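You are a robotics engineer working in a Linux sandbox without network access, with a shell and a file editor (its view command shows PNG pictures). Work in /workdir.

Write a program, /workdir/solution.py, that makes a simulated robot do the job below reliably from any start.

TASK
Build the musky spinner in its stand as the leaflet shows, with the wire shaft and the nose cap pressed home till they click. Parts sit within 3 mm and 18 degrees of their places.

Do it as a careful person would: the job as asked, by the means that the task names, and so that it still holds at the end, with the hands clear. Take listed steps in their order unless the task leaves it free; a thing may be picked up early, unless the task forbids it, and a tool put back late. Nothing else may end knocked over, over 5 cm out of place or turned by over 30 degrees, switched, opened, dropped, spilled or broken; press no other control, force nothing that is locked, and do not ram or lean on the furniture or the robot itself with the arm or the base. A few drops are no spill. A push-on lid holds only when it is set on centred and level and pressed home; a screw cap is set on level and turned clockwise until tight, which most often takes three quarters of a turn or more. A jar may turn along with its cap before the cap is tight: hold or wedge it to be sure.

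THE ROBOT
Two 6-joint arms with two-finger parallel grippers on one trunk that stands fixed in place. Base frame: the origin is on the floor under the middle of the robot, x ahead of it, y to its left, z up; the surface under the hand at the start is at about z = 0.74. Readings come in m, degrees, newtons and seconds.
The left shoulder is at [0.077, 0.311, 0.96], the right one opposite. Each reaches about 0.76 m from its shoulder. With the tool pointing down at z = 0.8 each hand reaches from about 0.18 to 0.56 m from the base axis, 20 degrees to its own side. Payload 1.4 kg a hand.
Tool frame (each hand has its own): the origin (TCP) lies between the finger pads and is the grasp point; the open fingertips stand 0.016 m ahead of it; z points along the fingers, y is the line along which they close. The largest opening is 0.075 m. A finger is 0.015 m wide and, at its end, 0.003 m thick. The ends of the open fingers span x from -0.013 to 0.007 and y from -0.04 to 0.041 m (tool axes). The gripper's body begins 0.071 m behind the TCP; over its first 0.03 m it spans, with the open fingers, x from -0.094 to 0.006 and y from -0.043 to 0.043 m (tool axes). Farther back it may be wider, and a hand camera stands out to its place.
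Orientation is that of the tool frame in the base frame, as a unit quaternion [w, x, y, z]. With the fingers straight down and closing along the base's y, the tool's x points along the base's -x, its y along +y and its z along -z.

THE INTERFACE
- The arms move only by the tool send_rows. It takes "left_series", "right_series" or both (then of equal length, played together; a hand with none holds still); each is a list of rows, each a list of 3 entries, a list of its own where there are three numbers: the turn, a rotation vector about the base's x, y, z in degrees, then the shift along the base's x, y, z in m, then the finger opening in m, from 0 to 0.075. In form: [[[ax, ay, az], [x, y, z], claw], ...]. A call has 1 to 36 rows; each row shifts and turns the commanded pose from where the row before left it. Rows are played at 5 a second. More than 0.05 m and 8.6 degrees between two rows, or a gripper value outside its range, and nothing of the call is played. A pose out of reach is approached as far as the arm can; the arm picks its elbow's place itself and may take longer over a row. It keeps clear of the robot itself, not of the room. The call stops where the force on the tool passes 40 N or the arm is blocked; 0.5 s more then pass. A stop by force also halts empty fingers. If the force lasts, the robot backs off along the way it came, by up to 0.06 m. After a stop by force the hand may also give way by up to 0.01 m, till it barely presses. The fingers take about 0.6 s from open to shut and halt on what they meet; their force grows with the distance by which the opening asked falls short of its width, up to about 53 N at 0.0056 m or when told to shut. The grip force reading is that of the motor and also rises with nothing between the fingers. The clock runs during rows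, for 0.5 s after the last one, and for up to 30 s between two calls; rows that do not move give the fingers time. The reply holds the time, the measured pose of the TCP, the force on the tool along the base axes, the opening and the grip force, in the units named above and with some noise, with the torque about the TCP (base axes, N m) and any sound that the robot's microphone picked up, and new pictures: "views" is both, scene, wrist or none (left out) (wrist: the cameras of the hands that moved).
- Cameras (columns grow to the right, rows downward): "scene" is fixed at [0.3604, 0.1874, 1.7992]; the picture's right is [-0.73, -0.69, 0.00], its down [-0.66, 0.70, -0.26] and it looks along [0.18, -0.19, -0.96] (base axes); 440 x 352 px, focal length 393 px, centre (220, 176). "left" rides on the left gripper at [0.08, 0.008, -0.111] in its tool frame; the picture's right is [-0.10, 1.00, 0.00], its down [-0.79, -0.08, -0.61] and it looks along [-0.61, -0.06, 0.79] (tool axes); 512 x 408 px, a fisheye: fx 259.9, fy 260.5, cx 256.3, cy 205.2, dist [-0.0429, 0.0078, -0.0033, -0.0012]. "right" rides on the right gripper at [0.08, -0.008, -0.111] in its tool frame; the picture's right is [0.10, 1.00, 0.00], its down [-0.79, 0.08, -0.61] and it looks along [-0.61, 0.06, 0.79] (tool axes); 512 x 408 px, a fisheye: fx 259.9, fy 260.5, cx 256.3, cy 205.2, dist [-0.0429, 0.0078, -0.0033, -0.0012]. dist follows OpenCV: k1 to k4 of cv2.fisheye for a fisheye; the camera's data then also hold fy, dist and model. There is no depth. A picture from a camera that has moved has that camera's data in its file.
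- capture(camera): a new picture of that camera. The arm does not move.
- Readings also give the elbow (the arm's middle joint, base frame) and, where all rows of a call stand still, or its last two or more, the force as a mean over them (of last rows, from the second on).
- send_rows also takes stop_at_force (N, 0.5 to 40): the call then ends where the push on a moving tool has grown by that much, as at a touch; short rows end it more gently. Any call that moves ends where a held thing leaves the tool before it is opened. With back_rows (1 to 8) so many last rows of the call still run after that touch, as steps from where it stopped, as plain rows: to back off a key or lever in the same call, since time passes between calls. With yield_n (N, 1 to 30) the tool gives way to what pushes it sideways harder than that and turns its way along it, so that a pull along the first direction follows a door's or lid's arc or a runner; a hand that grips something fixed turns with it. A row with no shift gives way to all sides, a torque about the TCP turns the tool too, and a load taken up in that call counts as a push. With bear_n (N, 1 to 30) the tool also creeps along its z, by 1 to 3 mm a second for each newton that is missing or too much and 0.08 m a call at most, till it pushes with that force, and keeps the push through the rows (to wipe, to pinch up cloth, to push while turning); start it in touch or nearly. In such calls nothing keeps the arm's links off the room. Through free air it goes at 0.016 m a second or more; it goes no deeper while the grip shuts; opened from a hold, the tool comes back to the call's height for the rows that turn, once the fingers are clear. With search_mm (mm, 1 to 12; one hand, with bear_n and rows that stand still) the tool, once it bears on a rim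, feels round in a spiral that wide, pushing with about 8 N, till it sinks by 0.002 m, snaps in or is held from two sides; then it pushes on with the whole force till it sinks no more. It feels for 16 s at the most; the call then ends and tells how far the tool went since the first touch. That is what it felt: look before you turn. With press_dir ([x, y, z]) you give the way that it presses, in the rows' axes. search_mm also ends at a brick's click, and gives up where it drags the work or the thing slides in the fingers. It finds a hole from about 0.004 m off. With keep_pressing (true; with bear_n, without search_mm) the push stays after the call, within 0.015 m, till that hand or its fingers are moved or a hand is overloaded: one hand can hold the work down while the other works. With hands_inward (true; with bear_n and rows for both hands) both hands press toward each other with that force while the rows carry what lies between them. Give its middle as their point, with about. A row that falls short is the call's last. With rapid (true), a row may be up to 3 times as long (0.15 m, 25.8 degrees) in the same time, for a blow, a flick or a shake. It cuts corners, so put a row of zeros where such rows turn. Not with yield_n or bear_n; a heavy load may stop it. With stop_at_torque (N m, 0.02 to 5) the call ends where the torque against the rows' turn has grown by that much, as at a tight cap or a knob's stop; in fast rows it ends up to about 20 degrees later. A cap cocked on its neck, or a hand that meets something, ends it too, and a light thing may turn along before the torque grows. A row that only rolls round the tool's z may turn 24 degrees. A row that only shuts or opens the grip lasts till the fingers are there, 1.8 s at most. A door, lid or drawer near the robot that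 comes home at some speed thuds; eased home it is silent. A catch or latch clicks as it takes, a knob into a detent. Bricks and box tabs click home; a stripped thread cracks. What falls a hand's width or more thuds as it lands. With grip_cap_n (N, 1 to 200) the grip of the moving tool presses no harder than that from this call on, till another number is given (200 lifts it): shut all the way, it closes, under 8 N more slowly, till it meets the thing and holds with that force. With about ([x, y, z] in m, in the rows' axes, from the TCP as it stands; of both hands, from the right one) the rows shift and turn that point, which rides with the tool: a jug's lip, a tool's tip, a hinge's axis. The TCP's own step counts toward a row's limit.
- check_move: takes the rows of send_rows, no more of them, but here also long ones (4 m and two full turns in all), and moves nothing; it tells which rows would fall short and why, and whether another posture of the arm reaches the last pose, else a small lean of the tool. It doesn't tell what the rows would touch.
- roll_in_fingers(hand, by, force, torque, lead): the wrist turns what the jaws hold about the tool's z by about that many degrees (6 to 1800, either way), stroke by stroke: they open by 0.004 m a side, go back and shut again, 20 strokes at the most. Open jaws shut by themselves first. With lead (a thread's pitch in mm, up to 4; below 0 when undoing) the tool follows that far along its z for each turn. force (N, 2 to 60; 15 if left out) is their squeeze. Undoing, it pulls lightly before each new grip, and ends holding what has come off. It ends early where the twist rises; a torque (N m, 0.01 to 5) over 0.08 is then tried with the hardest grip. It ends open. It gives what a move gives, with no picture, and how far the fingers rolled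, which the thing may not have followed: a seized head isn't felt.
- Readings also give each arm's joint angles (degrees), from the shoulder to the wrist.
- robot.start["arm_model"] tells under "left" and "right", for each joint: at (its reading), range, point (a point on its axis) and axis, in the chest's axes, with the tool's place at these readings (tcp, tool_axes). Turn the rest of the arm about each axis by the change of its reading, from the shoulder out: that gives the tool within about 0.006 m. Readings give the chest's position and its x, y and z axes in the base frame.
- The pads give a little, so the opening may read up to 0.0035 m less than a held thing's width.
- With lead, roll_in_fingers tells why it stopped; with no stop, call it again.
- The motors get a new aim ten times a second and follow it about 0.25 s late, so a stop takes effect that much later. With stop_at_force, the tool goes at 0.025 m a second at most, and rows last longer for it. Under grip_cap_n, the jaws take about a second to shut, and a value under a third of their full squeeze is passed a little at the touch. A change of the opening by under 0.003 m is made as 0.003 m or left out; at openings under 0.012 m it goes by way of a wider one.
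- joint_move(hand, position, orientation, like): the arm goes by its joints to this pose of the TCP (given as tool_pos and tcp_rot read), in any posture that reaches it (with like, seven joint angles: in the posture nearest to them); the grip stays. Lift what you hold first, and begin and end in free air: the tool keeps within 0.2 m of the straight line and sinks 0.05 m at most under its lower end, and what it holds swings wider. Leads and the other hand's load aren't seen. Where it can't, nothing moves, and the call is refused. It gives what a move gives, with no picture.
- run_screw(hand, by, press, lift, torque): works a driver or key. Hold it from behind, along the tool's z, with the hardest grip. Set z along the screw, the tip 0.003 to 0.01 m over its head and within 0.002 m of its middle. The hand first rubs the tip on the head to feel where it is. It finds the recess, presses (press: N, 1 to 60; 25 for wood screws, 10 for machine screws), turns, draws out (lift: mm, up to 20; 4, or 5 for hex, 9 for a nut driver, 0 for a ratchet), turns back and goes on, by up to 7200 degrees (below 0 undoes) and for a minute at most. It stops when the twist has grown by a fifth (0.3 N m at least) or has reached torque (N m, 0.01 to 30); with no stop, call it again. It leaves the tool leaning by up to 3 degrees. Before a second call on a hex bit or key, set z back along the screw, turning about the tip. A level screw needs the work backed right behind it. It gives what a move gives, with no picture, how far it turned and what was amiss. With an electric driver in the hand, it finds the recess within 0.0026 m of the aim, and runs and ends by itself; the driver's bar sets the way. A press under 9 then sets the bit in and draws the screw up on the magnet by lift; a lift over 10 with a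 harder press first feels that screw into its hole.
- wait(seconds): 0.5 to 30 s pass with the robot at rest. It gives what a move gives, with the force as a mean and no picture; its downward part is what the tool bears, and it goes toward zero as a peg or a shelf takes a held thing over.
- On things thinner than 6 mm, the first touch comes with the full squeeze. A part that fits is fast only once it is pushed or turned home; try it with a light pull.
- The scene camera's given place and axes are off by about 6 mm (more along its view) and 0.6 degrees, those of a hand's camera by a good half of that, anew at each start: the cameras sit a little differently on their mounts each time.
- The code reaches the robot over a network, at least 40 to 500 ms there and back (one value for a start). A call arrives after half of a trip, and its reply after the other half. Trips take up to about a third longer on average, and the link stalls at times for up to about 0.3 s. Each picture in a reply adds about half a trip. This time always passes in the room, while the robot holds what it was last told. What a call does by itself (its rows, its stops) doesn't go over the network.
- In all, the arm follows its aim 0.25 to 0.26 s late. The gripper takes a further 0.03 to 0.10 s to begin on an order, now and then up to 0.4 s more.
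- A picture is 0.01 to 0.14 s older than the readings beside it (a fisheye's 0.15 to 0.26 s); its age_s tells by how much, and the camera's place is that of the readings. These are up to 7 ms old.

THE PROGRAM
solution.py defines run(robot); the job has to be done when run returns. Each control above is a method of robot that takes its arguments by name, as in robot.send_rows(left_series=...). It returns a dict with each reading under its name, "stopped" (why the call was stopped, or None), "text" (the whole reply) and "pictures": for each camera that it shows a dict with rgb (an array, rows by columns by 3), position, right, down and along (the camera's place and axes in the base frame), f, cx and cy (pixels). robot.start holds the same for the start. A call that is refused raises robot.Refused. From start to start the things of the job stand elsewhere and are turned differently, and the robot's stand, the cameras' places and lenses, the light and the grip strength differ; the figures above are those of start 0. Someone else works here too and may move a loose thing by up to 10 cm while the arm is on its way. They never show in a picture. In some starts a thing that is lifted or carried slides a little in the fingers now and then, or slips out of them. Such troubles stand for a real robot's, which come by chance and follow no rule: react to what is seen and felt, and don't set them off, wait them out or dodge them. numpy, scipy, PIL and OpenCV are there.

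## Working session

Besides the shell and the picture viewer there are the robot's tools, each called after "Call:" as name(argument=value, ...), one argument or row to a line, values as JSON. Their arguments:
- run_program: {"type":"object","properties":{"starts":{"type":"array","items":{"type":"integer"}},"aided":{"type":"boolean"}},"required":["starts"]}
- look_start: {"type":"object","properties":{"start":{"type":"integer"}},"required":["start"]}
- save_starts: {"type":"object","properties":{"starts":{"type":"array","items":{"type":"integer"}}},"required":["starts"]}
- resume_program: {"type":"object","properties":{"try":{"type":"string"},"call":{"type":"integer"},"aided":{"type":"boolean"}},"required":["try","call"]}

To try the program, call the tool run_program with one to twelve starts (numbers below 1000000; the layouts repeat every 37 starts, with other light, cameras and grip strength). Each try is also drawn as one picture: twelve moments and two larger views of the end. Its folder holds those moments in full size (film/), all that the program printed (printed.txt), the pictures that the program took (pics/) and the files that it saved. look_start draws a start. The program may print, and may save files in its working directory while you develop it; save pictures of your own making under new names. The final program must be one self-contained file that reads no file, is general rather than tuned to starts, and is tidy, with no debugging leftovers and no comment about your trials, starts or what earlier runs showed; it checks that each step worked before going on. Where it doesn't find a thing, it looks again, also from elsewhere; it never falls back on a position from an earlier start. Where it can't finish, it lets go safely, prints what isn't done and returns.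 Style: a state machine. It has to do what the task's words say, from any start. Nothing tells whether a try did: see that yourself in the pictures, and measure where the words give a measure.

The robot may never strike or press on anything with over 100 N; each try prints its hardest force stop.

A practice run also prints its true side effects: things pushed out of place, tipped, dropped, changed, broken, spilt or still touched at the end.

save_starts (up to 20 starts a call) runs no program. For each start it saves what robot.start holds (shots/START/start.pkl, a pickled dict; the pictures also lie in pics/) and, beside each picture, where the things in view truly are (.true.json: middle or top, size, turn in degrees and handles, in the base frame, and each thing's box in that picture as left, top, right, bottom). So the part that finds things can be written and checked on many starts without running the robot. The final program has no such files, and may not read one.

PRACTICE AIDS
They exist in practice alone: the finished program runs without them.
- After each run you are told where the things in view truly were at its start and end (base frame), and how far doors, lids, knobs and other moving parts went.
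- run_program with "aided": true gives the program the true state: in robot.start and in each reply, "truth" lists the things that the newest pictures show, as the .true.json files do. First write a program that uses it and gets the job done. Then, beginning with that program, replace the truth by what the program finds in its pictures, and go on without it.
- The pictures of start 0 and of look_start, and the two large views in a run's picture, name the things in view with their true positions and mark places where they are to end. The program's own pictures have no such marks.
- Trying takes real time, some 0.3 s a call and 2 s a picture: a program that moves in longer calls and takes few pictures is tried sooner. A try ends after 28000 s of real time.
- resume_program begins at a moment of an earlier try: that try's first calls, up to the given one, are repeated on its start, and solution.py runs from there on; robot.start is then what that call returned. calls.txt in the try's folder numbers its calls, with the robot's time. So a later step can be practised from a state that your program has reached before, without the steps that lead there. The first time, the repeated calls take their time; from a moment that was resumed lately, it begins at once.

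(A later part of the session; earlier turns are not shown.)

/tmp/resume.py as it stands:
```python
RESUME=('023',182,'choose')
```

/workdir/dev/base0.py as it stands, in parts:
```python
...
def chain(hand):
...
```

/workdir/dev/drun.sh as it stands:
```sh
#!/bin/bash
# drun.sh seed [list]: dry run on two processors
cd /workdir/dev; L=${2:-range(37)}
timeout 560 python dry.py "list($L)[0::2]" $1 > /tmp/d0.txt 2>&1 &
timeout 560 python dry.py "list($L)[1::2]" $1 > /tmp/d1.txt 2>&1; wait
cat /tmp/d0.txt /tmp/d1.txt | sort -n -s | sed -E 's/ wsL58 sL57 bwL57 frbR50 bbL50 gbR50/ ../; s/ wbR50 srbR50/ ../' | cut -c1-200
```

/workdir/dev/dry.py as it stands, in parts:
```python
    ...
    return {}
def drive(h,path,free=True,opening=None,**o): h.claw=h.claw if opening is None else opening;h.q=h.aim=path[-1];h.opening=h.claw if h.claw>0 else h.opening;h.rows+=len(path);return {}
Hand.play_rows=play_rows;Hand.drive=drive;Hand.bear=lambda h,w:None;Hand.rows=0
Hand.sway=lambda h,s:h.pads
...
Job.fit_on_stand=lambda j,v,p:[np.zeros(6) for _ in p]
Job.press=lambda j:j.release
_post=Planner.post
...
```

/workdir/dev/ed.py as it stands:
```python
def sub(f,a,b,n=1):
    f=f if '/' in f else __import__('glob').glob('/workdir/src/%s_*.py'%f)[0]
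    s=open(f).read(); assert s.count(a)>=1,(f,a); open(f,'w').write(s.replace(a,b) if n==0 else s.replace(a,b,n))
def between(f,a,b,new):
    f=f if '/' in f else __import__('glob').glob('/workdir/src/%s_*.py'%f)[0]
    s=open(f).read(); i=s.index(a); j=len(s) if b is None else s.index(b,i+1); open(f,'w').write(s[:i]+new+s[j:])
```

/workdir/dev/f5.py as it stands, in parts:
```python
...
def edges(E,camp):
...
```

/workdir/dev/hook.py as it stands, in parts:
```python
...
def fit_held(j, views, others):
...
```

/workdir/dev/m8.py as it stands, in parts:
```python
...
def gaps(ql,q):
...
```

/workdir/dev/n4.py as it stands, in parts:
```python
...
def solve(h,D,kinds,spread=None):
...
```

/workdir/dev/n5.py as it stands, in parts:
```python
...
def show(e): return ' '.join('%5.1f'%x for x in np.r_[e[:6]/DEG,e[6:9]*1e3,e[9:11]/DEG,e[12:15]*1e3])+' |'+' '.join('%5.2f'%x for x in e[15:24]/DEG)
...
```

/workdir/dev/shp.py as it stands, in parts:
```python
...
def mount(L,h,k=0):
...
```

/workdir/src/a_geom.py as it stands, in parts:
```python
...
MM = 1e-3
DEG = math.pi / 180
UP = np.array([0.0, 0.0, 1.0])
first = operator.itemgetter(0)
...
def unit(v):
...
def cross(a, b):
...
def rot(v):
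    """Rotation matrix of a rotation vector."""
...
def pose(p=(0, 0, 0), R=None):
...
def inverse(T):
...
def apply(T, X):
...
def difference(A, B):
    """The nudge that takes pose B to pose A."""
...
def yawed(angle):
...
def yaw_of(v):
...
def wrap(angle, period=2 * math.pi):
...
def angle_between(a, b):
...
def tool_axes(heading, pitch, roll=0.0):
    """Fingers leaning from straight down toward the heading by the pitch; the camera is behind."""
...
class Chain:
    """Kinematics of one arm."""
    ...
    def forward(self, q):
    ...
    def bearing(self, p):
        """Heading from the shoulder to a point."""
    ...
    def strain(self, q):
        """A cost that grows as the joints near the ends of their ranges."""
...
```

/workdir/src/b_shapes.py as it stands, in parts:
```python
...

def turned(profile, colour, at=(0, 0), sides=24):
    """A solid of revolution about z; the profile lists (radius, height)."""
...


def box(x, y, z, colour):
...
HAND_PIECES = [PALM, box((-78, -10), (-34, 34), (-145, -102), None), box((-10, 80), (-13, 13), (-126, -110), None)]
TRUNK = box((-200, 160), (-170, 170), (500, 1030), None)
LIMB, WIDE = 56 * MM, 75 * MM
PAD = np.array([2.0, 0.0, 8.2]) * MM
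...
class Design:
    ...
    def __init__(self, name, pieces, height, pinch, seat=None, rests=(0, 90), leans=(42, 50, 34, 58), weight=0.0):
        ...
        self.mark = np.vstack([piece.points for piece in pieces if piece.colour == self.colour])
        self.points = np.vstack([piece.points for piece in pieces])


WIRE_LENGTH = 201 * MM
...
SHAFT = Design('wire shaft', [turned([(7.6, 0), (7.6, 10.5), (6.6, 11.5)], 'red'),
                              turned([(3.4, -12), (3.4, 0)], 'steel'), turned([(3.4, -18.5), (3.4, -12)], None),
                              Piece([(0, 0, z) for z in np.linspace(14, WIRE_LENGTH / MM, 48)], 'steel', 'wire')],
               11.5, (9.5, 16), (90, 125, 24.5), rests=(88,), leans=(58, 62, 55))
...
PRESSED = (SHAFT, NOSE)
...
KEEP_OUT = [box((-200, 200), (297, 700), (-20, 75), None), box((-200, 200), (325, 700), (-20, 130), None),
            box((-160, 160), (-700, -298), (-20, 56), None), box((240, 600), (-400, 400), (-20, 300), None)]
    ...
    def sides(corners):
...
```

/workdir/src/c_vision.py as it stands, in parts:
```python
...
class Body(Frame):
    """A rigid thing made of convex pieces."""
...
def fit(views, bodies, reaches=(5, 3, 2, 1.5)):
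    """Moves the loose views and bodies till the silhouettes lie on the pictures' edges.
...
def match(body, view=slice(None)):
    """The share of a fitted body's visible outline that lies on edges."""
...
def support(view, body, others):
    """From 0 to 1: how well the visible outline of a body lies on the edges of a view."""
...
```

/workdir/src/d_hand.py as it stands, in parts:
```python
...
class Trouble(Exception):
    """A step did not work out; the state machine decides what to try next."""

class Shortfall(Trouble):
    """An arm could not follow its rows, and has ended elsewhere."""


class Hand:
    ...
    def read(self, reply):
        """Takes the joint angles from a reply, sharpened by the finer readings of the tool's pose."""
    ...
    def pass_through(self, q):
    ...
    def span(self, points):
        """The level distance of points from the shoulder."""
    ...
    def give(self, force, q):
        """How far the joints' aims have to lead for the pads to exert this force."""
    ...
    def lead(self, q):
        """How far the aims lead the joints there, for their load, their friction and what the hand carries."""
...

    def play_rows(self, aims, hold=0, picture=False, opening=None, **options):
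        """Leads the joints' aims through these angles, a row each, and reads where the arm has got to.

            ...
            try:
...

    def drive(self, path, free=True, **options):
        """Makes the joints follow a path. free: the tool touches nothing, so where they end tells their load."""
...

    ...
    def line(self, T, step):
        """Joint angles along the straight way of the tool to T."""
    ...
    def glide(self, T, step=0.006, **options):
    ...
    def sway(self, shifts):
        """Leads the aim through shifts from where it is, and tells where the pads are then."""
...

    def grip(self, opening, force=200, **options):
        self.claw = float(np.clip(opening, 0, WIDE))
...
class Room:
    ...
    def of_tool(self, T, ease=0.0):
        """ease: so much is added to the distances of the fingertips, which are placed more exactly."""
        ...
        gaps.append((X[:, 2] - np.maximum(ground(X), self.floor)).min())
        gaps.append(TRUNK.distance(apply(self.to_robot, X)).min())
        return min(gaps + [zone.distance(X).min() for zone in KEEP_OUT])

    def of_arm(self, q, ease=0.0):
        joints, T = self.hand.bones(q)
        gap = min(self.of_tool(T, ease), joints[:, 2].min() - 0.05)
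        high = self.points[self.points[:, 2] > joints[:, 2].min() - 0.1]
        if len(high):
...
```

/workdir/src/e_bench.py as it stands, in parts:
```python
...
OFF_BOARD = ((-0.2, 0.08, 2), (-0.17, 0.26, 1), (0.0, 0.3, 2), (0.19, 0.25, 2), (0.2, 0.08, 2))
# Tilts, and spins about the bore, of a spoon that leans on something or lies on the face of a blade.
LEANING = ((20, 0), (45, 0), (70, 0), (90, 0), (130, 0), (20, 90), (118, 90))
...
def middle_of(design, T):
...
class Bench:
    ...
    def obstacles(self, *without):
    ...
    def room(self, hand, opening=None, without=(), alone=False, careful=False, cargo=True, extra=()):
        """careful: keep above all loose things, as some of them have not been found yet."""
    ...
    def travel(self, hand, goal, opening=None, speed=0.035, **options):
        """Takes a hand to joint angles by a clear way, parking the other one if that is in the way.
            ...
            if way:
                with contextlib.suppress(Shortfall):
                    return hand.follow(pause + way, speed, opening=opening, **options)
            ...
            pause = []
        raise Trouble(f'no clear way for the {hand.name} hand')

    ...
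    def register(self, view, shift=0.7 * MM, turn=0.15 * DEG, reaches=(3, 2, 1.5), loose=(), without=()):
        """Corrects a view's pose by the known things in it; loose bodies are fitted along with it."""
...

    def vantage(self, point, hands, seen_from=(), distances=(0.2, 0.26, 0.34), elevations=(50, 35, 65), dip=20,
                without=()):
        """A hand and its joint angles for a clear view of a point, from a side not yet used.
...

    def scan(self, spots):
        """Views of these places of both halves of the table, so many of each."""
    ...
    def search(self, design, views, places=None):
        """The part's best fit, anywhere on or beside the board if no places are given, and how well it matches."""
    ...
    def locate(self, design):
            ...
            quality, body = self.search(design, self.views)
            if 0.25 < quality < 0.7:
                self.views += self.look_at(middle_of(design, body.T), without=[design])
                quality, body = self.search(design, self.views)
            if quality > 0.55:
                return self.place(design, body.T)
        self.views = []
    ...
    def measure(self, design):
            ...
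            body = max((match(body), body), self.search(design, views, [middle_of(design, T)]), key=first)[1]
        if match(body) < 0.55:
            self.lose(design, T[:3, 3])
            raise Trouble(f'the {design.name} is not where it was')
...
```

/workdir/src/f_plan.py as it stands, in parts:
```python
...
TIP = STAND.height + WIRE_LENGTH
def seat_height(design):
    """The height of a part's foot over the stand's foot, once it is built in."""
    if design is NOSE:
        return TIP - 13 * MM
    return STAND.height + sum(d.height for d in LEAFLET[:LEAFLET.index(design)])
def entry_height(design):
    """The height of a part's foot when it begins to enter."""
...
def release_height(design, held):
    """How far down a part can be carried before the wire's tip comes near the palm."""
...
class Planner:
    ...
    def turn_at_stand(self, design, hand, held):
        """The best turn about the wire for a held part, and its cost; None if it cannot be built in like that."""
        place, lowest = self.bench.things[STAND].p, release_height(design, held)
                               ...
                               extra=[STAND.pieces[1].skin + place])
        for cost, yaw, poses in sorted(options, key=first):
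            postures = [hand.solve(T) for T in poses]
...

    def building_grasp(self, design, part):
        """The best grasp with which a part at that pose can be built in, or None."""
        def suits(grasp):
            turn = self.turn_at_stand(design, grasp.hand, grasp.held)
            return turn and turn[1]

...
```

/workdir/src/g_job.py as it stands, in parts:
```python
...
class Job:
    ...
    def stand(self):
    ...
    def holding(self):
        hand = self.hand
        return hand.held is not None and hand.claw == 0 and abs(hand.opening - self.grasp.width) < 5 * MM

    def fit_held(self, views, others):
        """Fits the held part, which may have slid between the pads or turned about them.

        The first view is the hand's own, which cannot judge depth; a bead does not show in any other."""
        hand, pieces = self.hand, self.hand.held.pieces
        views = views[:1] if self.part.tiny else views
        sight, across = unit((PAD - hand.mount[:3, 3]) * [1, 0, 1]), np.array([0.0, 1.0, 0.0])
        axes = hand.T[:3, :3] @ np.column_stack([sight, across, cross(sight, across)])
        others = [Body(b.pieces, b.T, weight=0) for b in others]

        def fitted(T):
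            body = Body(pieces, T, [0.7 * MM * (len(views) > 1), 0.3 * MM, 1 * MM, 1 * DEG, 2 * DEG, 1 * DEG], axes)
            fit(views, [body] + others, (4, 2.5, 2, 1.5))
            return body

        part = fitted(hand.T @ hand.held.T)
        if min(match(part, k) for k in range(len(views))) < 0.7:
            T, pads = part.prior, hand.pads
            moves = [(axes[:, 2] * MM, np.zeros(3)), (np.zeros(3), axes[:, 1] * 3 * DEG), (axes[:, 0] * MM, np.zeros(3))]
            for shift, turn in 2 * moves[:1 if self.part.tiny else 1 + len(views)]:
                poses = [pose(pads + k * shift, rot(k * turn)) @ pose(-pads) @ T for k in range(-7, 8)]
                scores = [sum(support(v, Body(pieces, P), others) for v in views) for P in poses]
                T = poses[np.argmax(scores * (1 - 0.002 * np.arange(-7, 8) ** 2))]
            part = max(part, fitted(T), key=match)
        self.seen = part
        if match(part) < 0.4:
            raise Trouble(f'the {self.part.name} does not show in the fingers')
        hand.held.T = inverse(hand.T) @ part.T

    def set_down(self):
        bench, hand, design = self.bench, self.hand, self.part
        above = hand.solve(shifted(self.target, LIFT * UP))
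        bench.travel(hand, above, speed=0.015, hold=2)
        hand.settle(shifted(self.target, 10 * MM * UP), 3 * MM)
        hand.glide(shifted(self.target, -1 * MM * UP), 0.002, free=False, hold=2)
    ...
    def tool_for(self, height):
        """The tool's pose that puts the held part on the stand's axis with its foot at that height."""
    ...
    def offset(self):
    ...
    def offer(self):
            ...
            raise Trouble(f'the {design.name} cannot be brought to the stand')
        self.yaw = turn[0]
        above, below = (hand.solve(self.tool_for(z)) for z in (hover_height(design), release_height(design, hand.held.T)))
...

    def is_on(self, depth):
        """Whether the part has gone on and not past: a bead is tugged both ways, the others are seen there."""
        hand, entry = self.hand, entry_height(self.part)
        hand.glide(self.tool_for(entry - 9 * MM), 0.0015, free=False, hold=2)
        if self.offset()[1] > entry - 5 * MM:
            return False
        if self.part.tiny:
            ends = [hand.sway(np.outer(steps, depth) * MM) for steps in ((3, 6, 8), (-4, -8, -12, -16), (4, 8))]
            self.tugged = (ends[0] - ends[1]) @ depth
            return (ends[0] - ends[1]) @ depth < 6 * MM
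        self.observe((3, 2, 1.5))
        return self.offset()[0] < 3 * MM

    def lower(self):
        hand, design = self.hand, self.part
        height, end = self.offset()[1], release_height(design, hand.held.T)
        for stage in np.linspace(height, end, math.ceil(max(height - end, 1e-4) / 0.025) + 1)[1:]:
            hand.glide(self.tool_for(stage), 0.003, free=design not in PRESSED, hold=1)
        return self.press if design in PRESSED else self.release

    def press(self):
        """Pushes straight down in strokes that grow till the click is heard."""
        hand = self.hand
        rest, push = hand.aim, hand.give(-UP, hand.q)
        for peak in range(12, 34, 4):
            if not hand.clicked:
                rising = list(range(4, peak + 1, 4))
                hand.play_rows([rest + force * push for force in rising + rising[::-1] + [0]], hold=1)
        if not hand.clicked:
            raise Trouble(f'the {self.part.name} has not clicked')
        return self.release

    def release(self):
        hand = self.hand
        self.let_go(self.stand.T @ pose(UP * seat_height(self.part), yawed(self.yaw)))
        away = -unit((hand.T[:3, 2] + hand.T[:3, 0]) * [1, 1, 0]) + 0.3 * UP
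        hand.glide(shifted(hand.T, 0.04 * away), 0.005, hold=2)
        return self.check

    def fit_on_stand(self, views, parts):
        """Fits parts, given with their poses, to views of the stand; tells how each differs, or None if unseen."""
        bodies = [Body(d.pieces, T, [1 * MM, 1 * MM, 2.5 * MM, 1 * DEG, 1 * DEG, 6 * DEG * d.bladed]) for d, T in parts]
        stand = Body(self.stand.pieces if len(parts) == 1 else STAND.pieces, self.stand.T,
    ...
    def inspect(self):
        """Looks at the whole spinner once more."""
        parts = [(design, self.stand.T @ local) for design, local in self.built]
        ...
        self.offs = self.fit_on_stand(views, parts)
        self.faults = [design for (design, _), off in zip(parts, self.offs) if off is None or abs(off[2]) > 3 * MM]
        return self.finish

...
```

```bash
cd /workdir/dev && cat > _e.py <<'EOF'
from ed import *
# body
sub('b',"TRUNK = box((-200, 160), (-170, 170), (500, 1030), None)\n",
"""ROBOT = [box((-200, 160), (-170, 170), (500, 1030), None), box((-200, 170), (-400, 400), (500, 890), None),
         *(turned([(68, 890), (68, 1030)], None, (60, y), 12) for y in (300, -300))]
""")
sub('d',"""        gaps.append(TRUNK.distance(apply(self.to_robot, X)).min())
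        return min(gaps + [zone.distance(X).min() for zone in KEEP_OUT])
""","""        return min(gaps + [gap_to(KEEP_OUT, X), gap_to(ROBOT, apply(self.to_robot, X))])
""")
sub('d',"""        gap = min(self.of_tool(T, ease), joints[:, 2].min() - 0.05)
""","""        as_read = apply(self.hand.chain.forward(q), self.hull)
        gap = min(self.of_tool(T, ease), joints[:, 2].min() - 0.05, gap_to(ROBOT, as_read))
""")
sub('b',"def turned(profile",'''def gap_to(solids, X):
    return min(solid.distance(X).min() for solid in solids)


def turned(profile''')
# rows, hold, stroke
between('d','    def play_rows(self','    def drive(self','''    def rows(self, aims):
        poses = [self.chain.forward(q) for q in [self.aim] + list(aims)]
        places = np.round([T[:3, 3] - poses[0][:3, 3] for T in poses], 4)
        return [[np.degrees(difference(b, a)[3:]).tolist(), step.tolist(), float(self.claw)]
                for a, b, step in zip(poses, poses[1:], np.diff(places, axis=0))]

    def play_rows(self, aims, hold=0, picture=False, opening=None, **options):
        """Leads the joints' aims through these angles, a row each, and reads where the arm has got to.

        hold: so many still rows follow; more where the arm is stretched, as it is slow to settle there.
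        opening: the fingers go to it in those."""
        rows, hold = self.rows(aims), max(hold, 3 * picture)
        if opening not in (None, self.claw):
            self.claw, hold = opening, 6
        if len(aims) and aims[-1][2] < 50 * DEG:
            hold += 9
        rows += [[[0, 0, 0], [0, 0, 0], float(self.claw)]] * hold
        lag = self.lead(self.q) - self.way * self.FRICTION
        for aim in aims[:-2]:
            self.pass_through(np.clip(self.q, aim - lag - self.FRICTION, aim - lag + self.FRICTION))
        for k in range(0, len(rows), 36):
            views = 'wrist' if picture and k + 36 >= len(rows) else 'none'
            try:
                reply = self.robot.send_rows(**{self.name + '_series': rows[k:k + 36]}, views=views, **options)
            except self.robot.Refused as refusal:
                reply = dict(self.robot.wait(seconds=0.5), stopped=str(refusal))
            self.clicked |= re.search('heard:.*(snap|click)', reply['text']) is not None
            if reply['stopped'] or 'out of reach' in reply['text']:
                self.read(self.robot.wait(seconds=0.5))
                self.aim, self.load = self.q, -self.give(self.burden * UP, self.q)
                raise Trouble(reply['stopped']) if reply['stopped'] else Shortfall(f'the {self.name} arm falls short')
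        self.read(reply)
        self.aim = aims[-1] if len(aims) else self.aim
        return reply

''')
sub('d',"    def grip(self, opening",'''    def strength(self, q):
        """How hard the pads can push down from these joint angles before the aims come too near the robot."""
        push, hull = self.give(-UP, q), self.hull(self.opening)
        for force in range(32, 8, -2):
            aim = q + force * push
            if (np.clip(aim, Chain.LOW, Chain.HIGH) == aim).all() and gap_to(
                    ROBOT, apply(self.chain.forward(aim), hull)) > 4 * MM:
                return force
        return 8

    def stroke(self, T, force):
        """From resting at T, pushes straight down with a force and eases off again; tells the force reached."""
        q = self.line(T, 1.0)[-1]
        rest, push = q + self.lead(q), self.give(-UP, q)
        aims = [rest + f * push for f in range(0, force + 1, 4)]
        verdict = self.robot.check_move(**{self.name + '_series': self.rows(aims + [aims[-1] + push])})
        short = re.search(r'fall short: row (\\d+)', verdict['text'])
        aims = aims[:max(1, int(short[1]) - 2)] if short else aims
        self.play_rows(aims + aims[::-1], hold=1)
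        return 4 * (len(aims) - 1)

    def grip(self, opening''')
between('g','    def lower(self)','    def release(self)','''    def lower(self):
        """Carries the part down. A loose part is held lightly, so that it can follow the wire."""
        hand, design = self.hand, self.part
        height, end = self.offset()[1], release_height(design, hand.held.T)
        if design in PRESSED:
            hand.glide(self.tool_for(max(end, height - 5 * MM)), 0.002, free=False, hold=1)
            return self.press
        try:
            for stage in np.linspace(height, end, math.ceil(max(height - end, 1e-4) / 0.025) + 1)[1:]:
                hand.glide(self.tool_for(stage), 0.003, hold=1, grip_cap_n=10)
                if self.offset()[1] > stage + 8 * MM:
                    break
        except Trouble as trouble:
            print(f'The {design.name} is let go early: {trouble}')
        return self.release

    def press(self):
        """Pushes straight down, in strokes that grow till the click is heard."""
        hand = self.hand
        for force in (8, 12, 16, 20, 24, 28, 28, 32):
            if force > 20:
                self.observe((4, 2.5, 2, 1.5))
            if hand.stroke(self.tool_for(self.offset()[1]), force) < force and not hand.clicked:
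                print(f'The {hand.name} arm has no room to push with {force} N.')
            if hand.clicked:
                return self.release
        raise Trouble(f'the {self.part.name} has not clicked')

''')
between('f',"        for cost, yaw, poses in sorted(options, key=first):","    def building_grasp",'''        turns = []
        for cost, yaw, poses in sorted(options, key=first):
            if turns and (design not in PRESSED or cost > min(turns)[0] - 0.5):
                break
            postures = [hand.solve(T) for T in poses]
            if all(q is not None for q in postures) and room.of_arm(postures[1]) > 8 * MM:
                cost += max(hand.chain.strain(q) for q in postures) + (lowest - seat_height(design)) / 0.1
                turns.append((cost + (0.25 * (32 - hand.strength(postures[1])) if design in PRESSED else 0), yaw))
        return min(turns, default=None)

''')
sub('f','"""The best turn about the wire for a held part, and its cost; None if it cannot be built in like that."""','"""The least cost of building a held part in, and its turn about the wire then; None if it cannot be done."""')
sub('f',"return turn and turn[1]","return turn and turn[0]")
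sub('g',"self.yaw = turn[0]","self.yaw = turn[1]")
# holding
sub('g',"""        return hand.held is not None and hand.claw == 0 and abs(hand.opening - self.grasp.width) < 5 * MM""",
"""        return hand.claw == 0 and max(0.8 * MM, self.grasp.width - 5 * MM) < hand.opening < self.grasp.width + 5 * MM""")
# fit_held
between('g','    def fit_held(self','    def set_down(self','''    def fit_held(self, views, others):
        """Fits the held part, which may have slid between the pads or turned about them.

        The first view is the hand's own, which cannot judge depth. From the side, the fingers hide all of a bead,
        and too much of the other small parts to judge their tilt."""
        hand, design, pieces = self.hand, self.part, self.hand.held.pieces
        views = views[:1] if design.tiny else views
        sight, across = unit((PAD - hand.mount[:3, 3]) * [1, 0, 1]), np.array([0.0, 1.0, 0.0])
        axes = hand.T[:3, :3] @ np.column_stack([sight, across, cross(sight, across)])
        others = [Body(b.pieces, b.T, weight=0) for b in others]
        turn = 0.1 * DEG if design.small else 1 * DEG if self.grasp.normal is None else 3 * DEG

        def fitted(T):
            body = Body(pieces, T, [0.7 * MM * (len(views) > 1), 0.3 * MM, 1 * MM, turn, 2 * turn, turn], axes)
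            fit(views, [body] + others, (4, 2.5, 2, 1.5))
            return body

        part = fitted(hand.T @ hand.held.T)
        if min(match(part, k) for k in range(len(views))) < 0.6:
            T, pads, steps = part.prior, hand.pads, np.arange(-7, 8)
            moves = [(axes[:, 2] * MM, 0 * UP), (0 * UP, axes[:, 1] * 3 * DEG * (not design.small)),
                     (axes[:, 0] * MM * (len(views) > 1), 0 * UP)]
            for shift, swing in 2 * [move for move in moves if np.any(move)]:
                poses = [pose(pads + k * shift, rot(k * swing)) @ pose(-pads) @ T for k in steps]
                scores = [sum(support(v, Body(pieces, P), others) for v in views) for P in poses]
                T = poses[np.argmax(scores * (1 - 0.002 * steps ** 2))]
            slid = fitted(T)
            part = slid if match(slid) > match(part) + 0.12 else part
        self.seen = part
        if match(part) < (0.4 if self.target is None else 0.2):
            raise Trouble(f'the {design.name} does not show in the fingers')
        hand.held.T = inverse(hand.T) @ part.T

''')
sub('b',"""        self.points = np.vstack([piece.points for piece in pieces])
""","""        self.points = np.vstack([piece.points for piece in pieces])
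        self.small = np.ptp(self.points, axis=0).max() < 30 * MM
""")
between('g','    def is_on(self','    def lower(self','''    def is_on(self, depth):
        """Whether the part has gone on and not past: a small one is tugged both ways, the others are seen there."""
        hand, entry = self.hand, entry_height(self.part)
        hand.glide(self.tool_for(entry - 9 * MM), 0.0015, free=False, hold=2)
        if self.offset()[1] > entry - 5 * MM:
            return False
        if self.part.small:
            ends = [hand.sway(np.outer(steps, depth) * MM) for steps in ((3, 6), (-4, -8, -12), (3, 6))]
            self.tugged = (ends[0] - ends[1]) @ depth
            return (ends[0] - ends[1]) @ depth < 4.6 * MM
        self.observe((6, 4, 2.5, 2, 1.5))
        return self.offset()[0] < 3 * MM

''')
sub('g',"self.faults = [design for (design, _), off in zip(parts, self.offs) if off is None or abs(off[2]) > 3 * MM]",
"""self.faults = [design for (design, _), off in zip(parts, self.offs)
                       if design is not SHAFT and (off is None or abs(off[2]) > 3 * MM)]""")
sub('g','"""Looks at the whole spinner once more."""','"""Looks at the whole spinner once more; the shaft is hidden by now."""')
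sub('b',"return TIP - 13","return TIP - 13") if False else None
sub('f',"return TIP - 13 * MM","return TIP - 10.5 * MM")
# looking
between('e','    def vantage(self','    def scan(self','''    def vantages(self, point, hands, seen_from=(), distances=(0.2, 0.26, 0.34), elevations=(50, 35, 65), dip=20,
                 without=()):
        """Hands and their joint angles for a clear view of a point, from a side not yet used; the best first.

        dip: how far under the camera's axis the point is to show."""
        options = []
        for hand, turn, (i, distance), (j, elevation) in itertools.product(
                hands, range(-90, 91, 15), enumerate(distances), enumerate(elevations)):
            heading = hand.bearing(point) + turn * DEG
            sight = yawed(heading) @ [math.cos(elevation * DEG), 0, -math.sin(elevation * DEG)]
            apart = [angle_between(sight, s) / DEG for s in seen_from]
            sameness = max([0] + [max(60 - a, 2 * (a - 75)) for a in apart])
            options.append((abs(turn) / 60 + 0.6 * i + 0.3 * j + sameness / 12 + 4 * hand.span(point), len(options),
                            hand, heading, sight, distance, elevation))
        rooms = {hand: self.room(hand, WIDE, alone=True, careful=bool(self.missing)) for hand in hands}
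        solids = self.obstacles(*without) - point
        for _, _, hand, heading, sight, distance, elevation in sorted(options):
            along = -solids @ sight
            if ((along > 0.02) & (np.linalg.norm(solids + along[:, None] * sight, axis=1) < 0.008)).sum() > 3:
                continue
            R = tool_axes(heading, (53 + dip - elevation) * DEG)
            q = hand.solve(pose(point - distance * sight - R @ hand.mount[:3, 3], R))
            if q is not None and q[2] > 32 * DEG and rooms[hand].of_arm(q) > 0.015:
                yield hand, q

    def look_at(self, point, count=2, hands=None, **options):
        """Registered views of a point from different sides."""
        views, hands = [], hands or [hand for hand in self.hands if not hand.held]
        for _ in range(count):
            vantages = self.vantages(point, hands, [unit(point - v.p) for v in views], **options)
            for hand, q in itertools.islice(vantages, 0, 9, 3):
                with contextlib.suppress(NoWay):
                    view = hand.view(self.travel(hand, q, WIDE, picture=True))
                    views.append(self.register(view, without=options.get('without', ())))
                    break
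        return views

''')
sub('d','''class Shortfall(Trouble):
    """An arm could not follow its rows, and has ended elsewhere."""
''','''class NoWay(Trouble):
    """An arm has no clear way to where it should go, or has fallen short of it."""
''')
sub('d',"Shortfall(","NoWay(")
sub('e',"suppress(Shortfall)","suppress(NoWay)")
sub('e',"raise Trouble(f'no clear way","raise NoWay(f'no clear way",0)
sub('e',"""            if 0.25 < quality < 0.7:
                self.views += self.look_at(middle_of(design, body.T), without=[design])
                quality, body = self.search(design, self.views)
            if quality > 0.55:
""","""            if 0.25 < quality < 0.7:
                self.views += self.look_at(middle_of(design, body.T), without=[design])
                quality, body = self.search(design, self.views)
            if quality > SURE:
""")
sub('e',"        if match(body) < 0.55:\n            self.lose","        if match(body) < SURE:\n            self.lose")
sub('e',"# Tilts, and spins","# A part is taken as found where this share of its outline lies on edges.\nSURE = 0.48\n# Tilts, and spins")
sub('/workdir/dev/dry.py',"Job.press=lambda j:j.release","Job.press=lambda j:(OUT.append('F%d/%.0f'%(j.hand.strength(j.hand.q),wrap(yaw_of(j.hand.T[:3,2])-j.hand.bearing(j.stand.p))/DEG)),j.release)[1]")
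sub('/workdir/dev/dry.py',"Hand.rows=0","Hand.nrows=0");sub('/workdir/dev/dry.py',"h.rows+=","h.nrows+=")
sub('/workdir/dev/drun.sh'," | sed -E 's/ wsL58 sL57 bwL57 frbR50 bbL50 gbR50/ ../; s/ wbR50 srbR50/ ../'"," | sed -E 's/ s[LR]5[07] bw[LR]5[07] frb[LR]50 bb[LR]50 gb[LR]50/ ../; s/ wb[LR]50 srb[LR]50/ ../'")
EOF
python _e.py; grep -n "TRUNK\|vantage(" ../src/*.py; time ./drun.sh 0 "[4,8,10,13,15,3,6,9]"
```

```text
3 41s r 0.39 0.51 sL30* wsL58 F32/-38 .. ltsL82 .. stsL129# !!fetch: the small twin spoon is not between the fingers
4 30s r 0.45 0.50 sL30* wsL62 F32/-25 .. ltsL50 .. stsL111# !!fetch: the small twin spoon is not between the fingers
6 47s r 0.39 0.51 sL30* wsL58 F32/-36 .. ltsR50 .. stsL88# !!fetch: the small twin spoon is not between the fingers
8 32s r 0.42 0.52 sL30* wsL58 F30/-27 .. ltsR50 .. stsL111# !!fetch: the small twin spoon is not between the fingers
9 38s r 0.40 0.49 sL30* wsL58 F32/-34 .. ltsR115# !!fetch: the large twin spoon is not between the fingers
10 40s r 0.40 0.49 sL30* wsL58 F32/-33 .. ltsL50 .. stsL70# !!fetch: the small twin spoon is not between the fingers
13 30s r 0.40 0.51 sL30* wsL58 F32/-36 .. ltsR124# !!fetch: the large twin spoon is not between the fingers
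15 34s r 0.39 0.51 sL30* wsL58 F32/-38 .. ltsR115# !!fetch: the large twin spoon is not between the fingers
real	2m32.266s
user	4m50.774s
sys	0m0.314s
```

```bash
cd /workdir && wc -l src/*.py && ls dev && cat build.sh go.sh lg.sh
```

```text
   167 src/a_geom.py
   178 src/b_shapes.py
   335 src/c_vision.py
   401 src/d_hand.py
   385 src/e_bench.py
   278 src/f_plan.py
   418 src/g_job.py
  2162 total
_e.py
an2.py
an2b.py
an3.py
an3b.py
an4.py
an6.py
base0.py
cal1.pkl
cal1.py
cal2.pkl
cal2.py
d1.py
d2.py
d3.py
d4.py
drun.sh
dry.py
e1.py
ed.py
f1.py
f2.py
f3.py
f4.py
f5.py
f6.py
f7.py
f8.py
g1.py
g2.py
g3.py
g4.py
g5.py
g6.py
g7.py
h1.py
h2.py
h3.py
h4.py
h5.py
hook.py
i1.py
i2.py
i3.py
kin0.py
kitgeo.py
lay.py
lib.py
m1.py
m2.py
m3.py
m4.py
m5.py
m6.py
m7.py
m8.py
m9.py
mont.py
mounts.pkl
mv0.py
n1.py
n2.py
n3.py
n4.py
n5.py
n6.py
n7.py
p1.py
pack.py
plot.py
reach.py
rec.py
reg.pkl
rp.py
shapefit.py
shapes.pkl
shapes2.pkl
shp.py
t1.py
t2.py
t3.py
t4.py
t5.py
vis0.py
x1.py
x2.py
x3.py
x4.py
x5.py
x6.py
x7.py
#!/bin/bash
# usage: build.sh [extra files]  -> solution.py
cd /workdir; cat src/[a-y]_*.py "$@" > solution.py; python -m py_compile solution.py
#!/bin/bash
# go.sh run call state [stop-expression]: build a resuming solution
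echo "RESUME=('$1',$2,'$3')" > /tmp/resume.py
[ -n "$4" ] && echo "STOP=lambda job,state: $4" >> /tmp/resume.py
./build.sh dev/hook.py /tmp/resume.py
#!/bin/bash
# lg.sh run : compact log
cut -c1-${2:-190} /workdir/runs/$1*/log.txt | sed 's/  */ /g' | grep -v '^ *[~^]*$'
```

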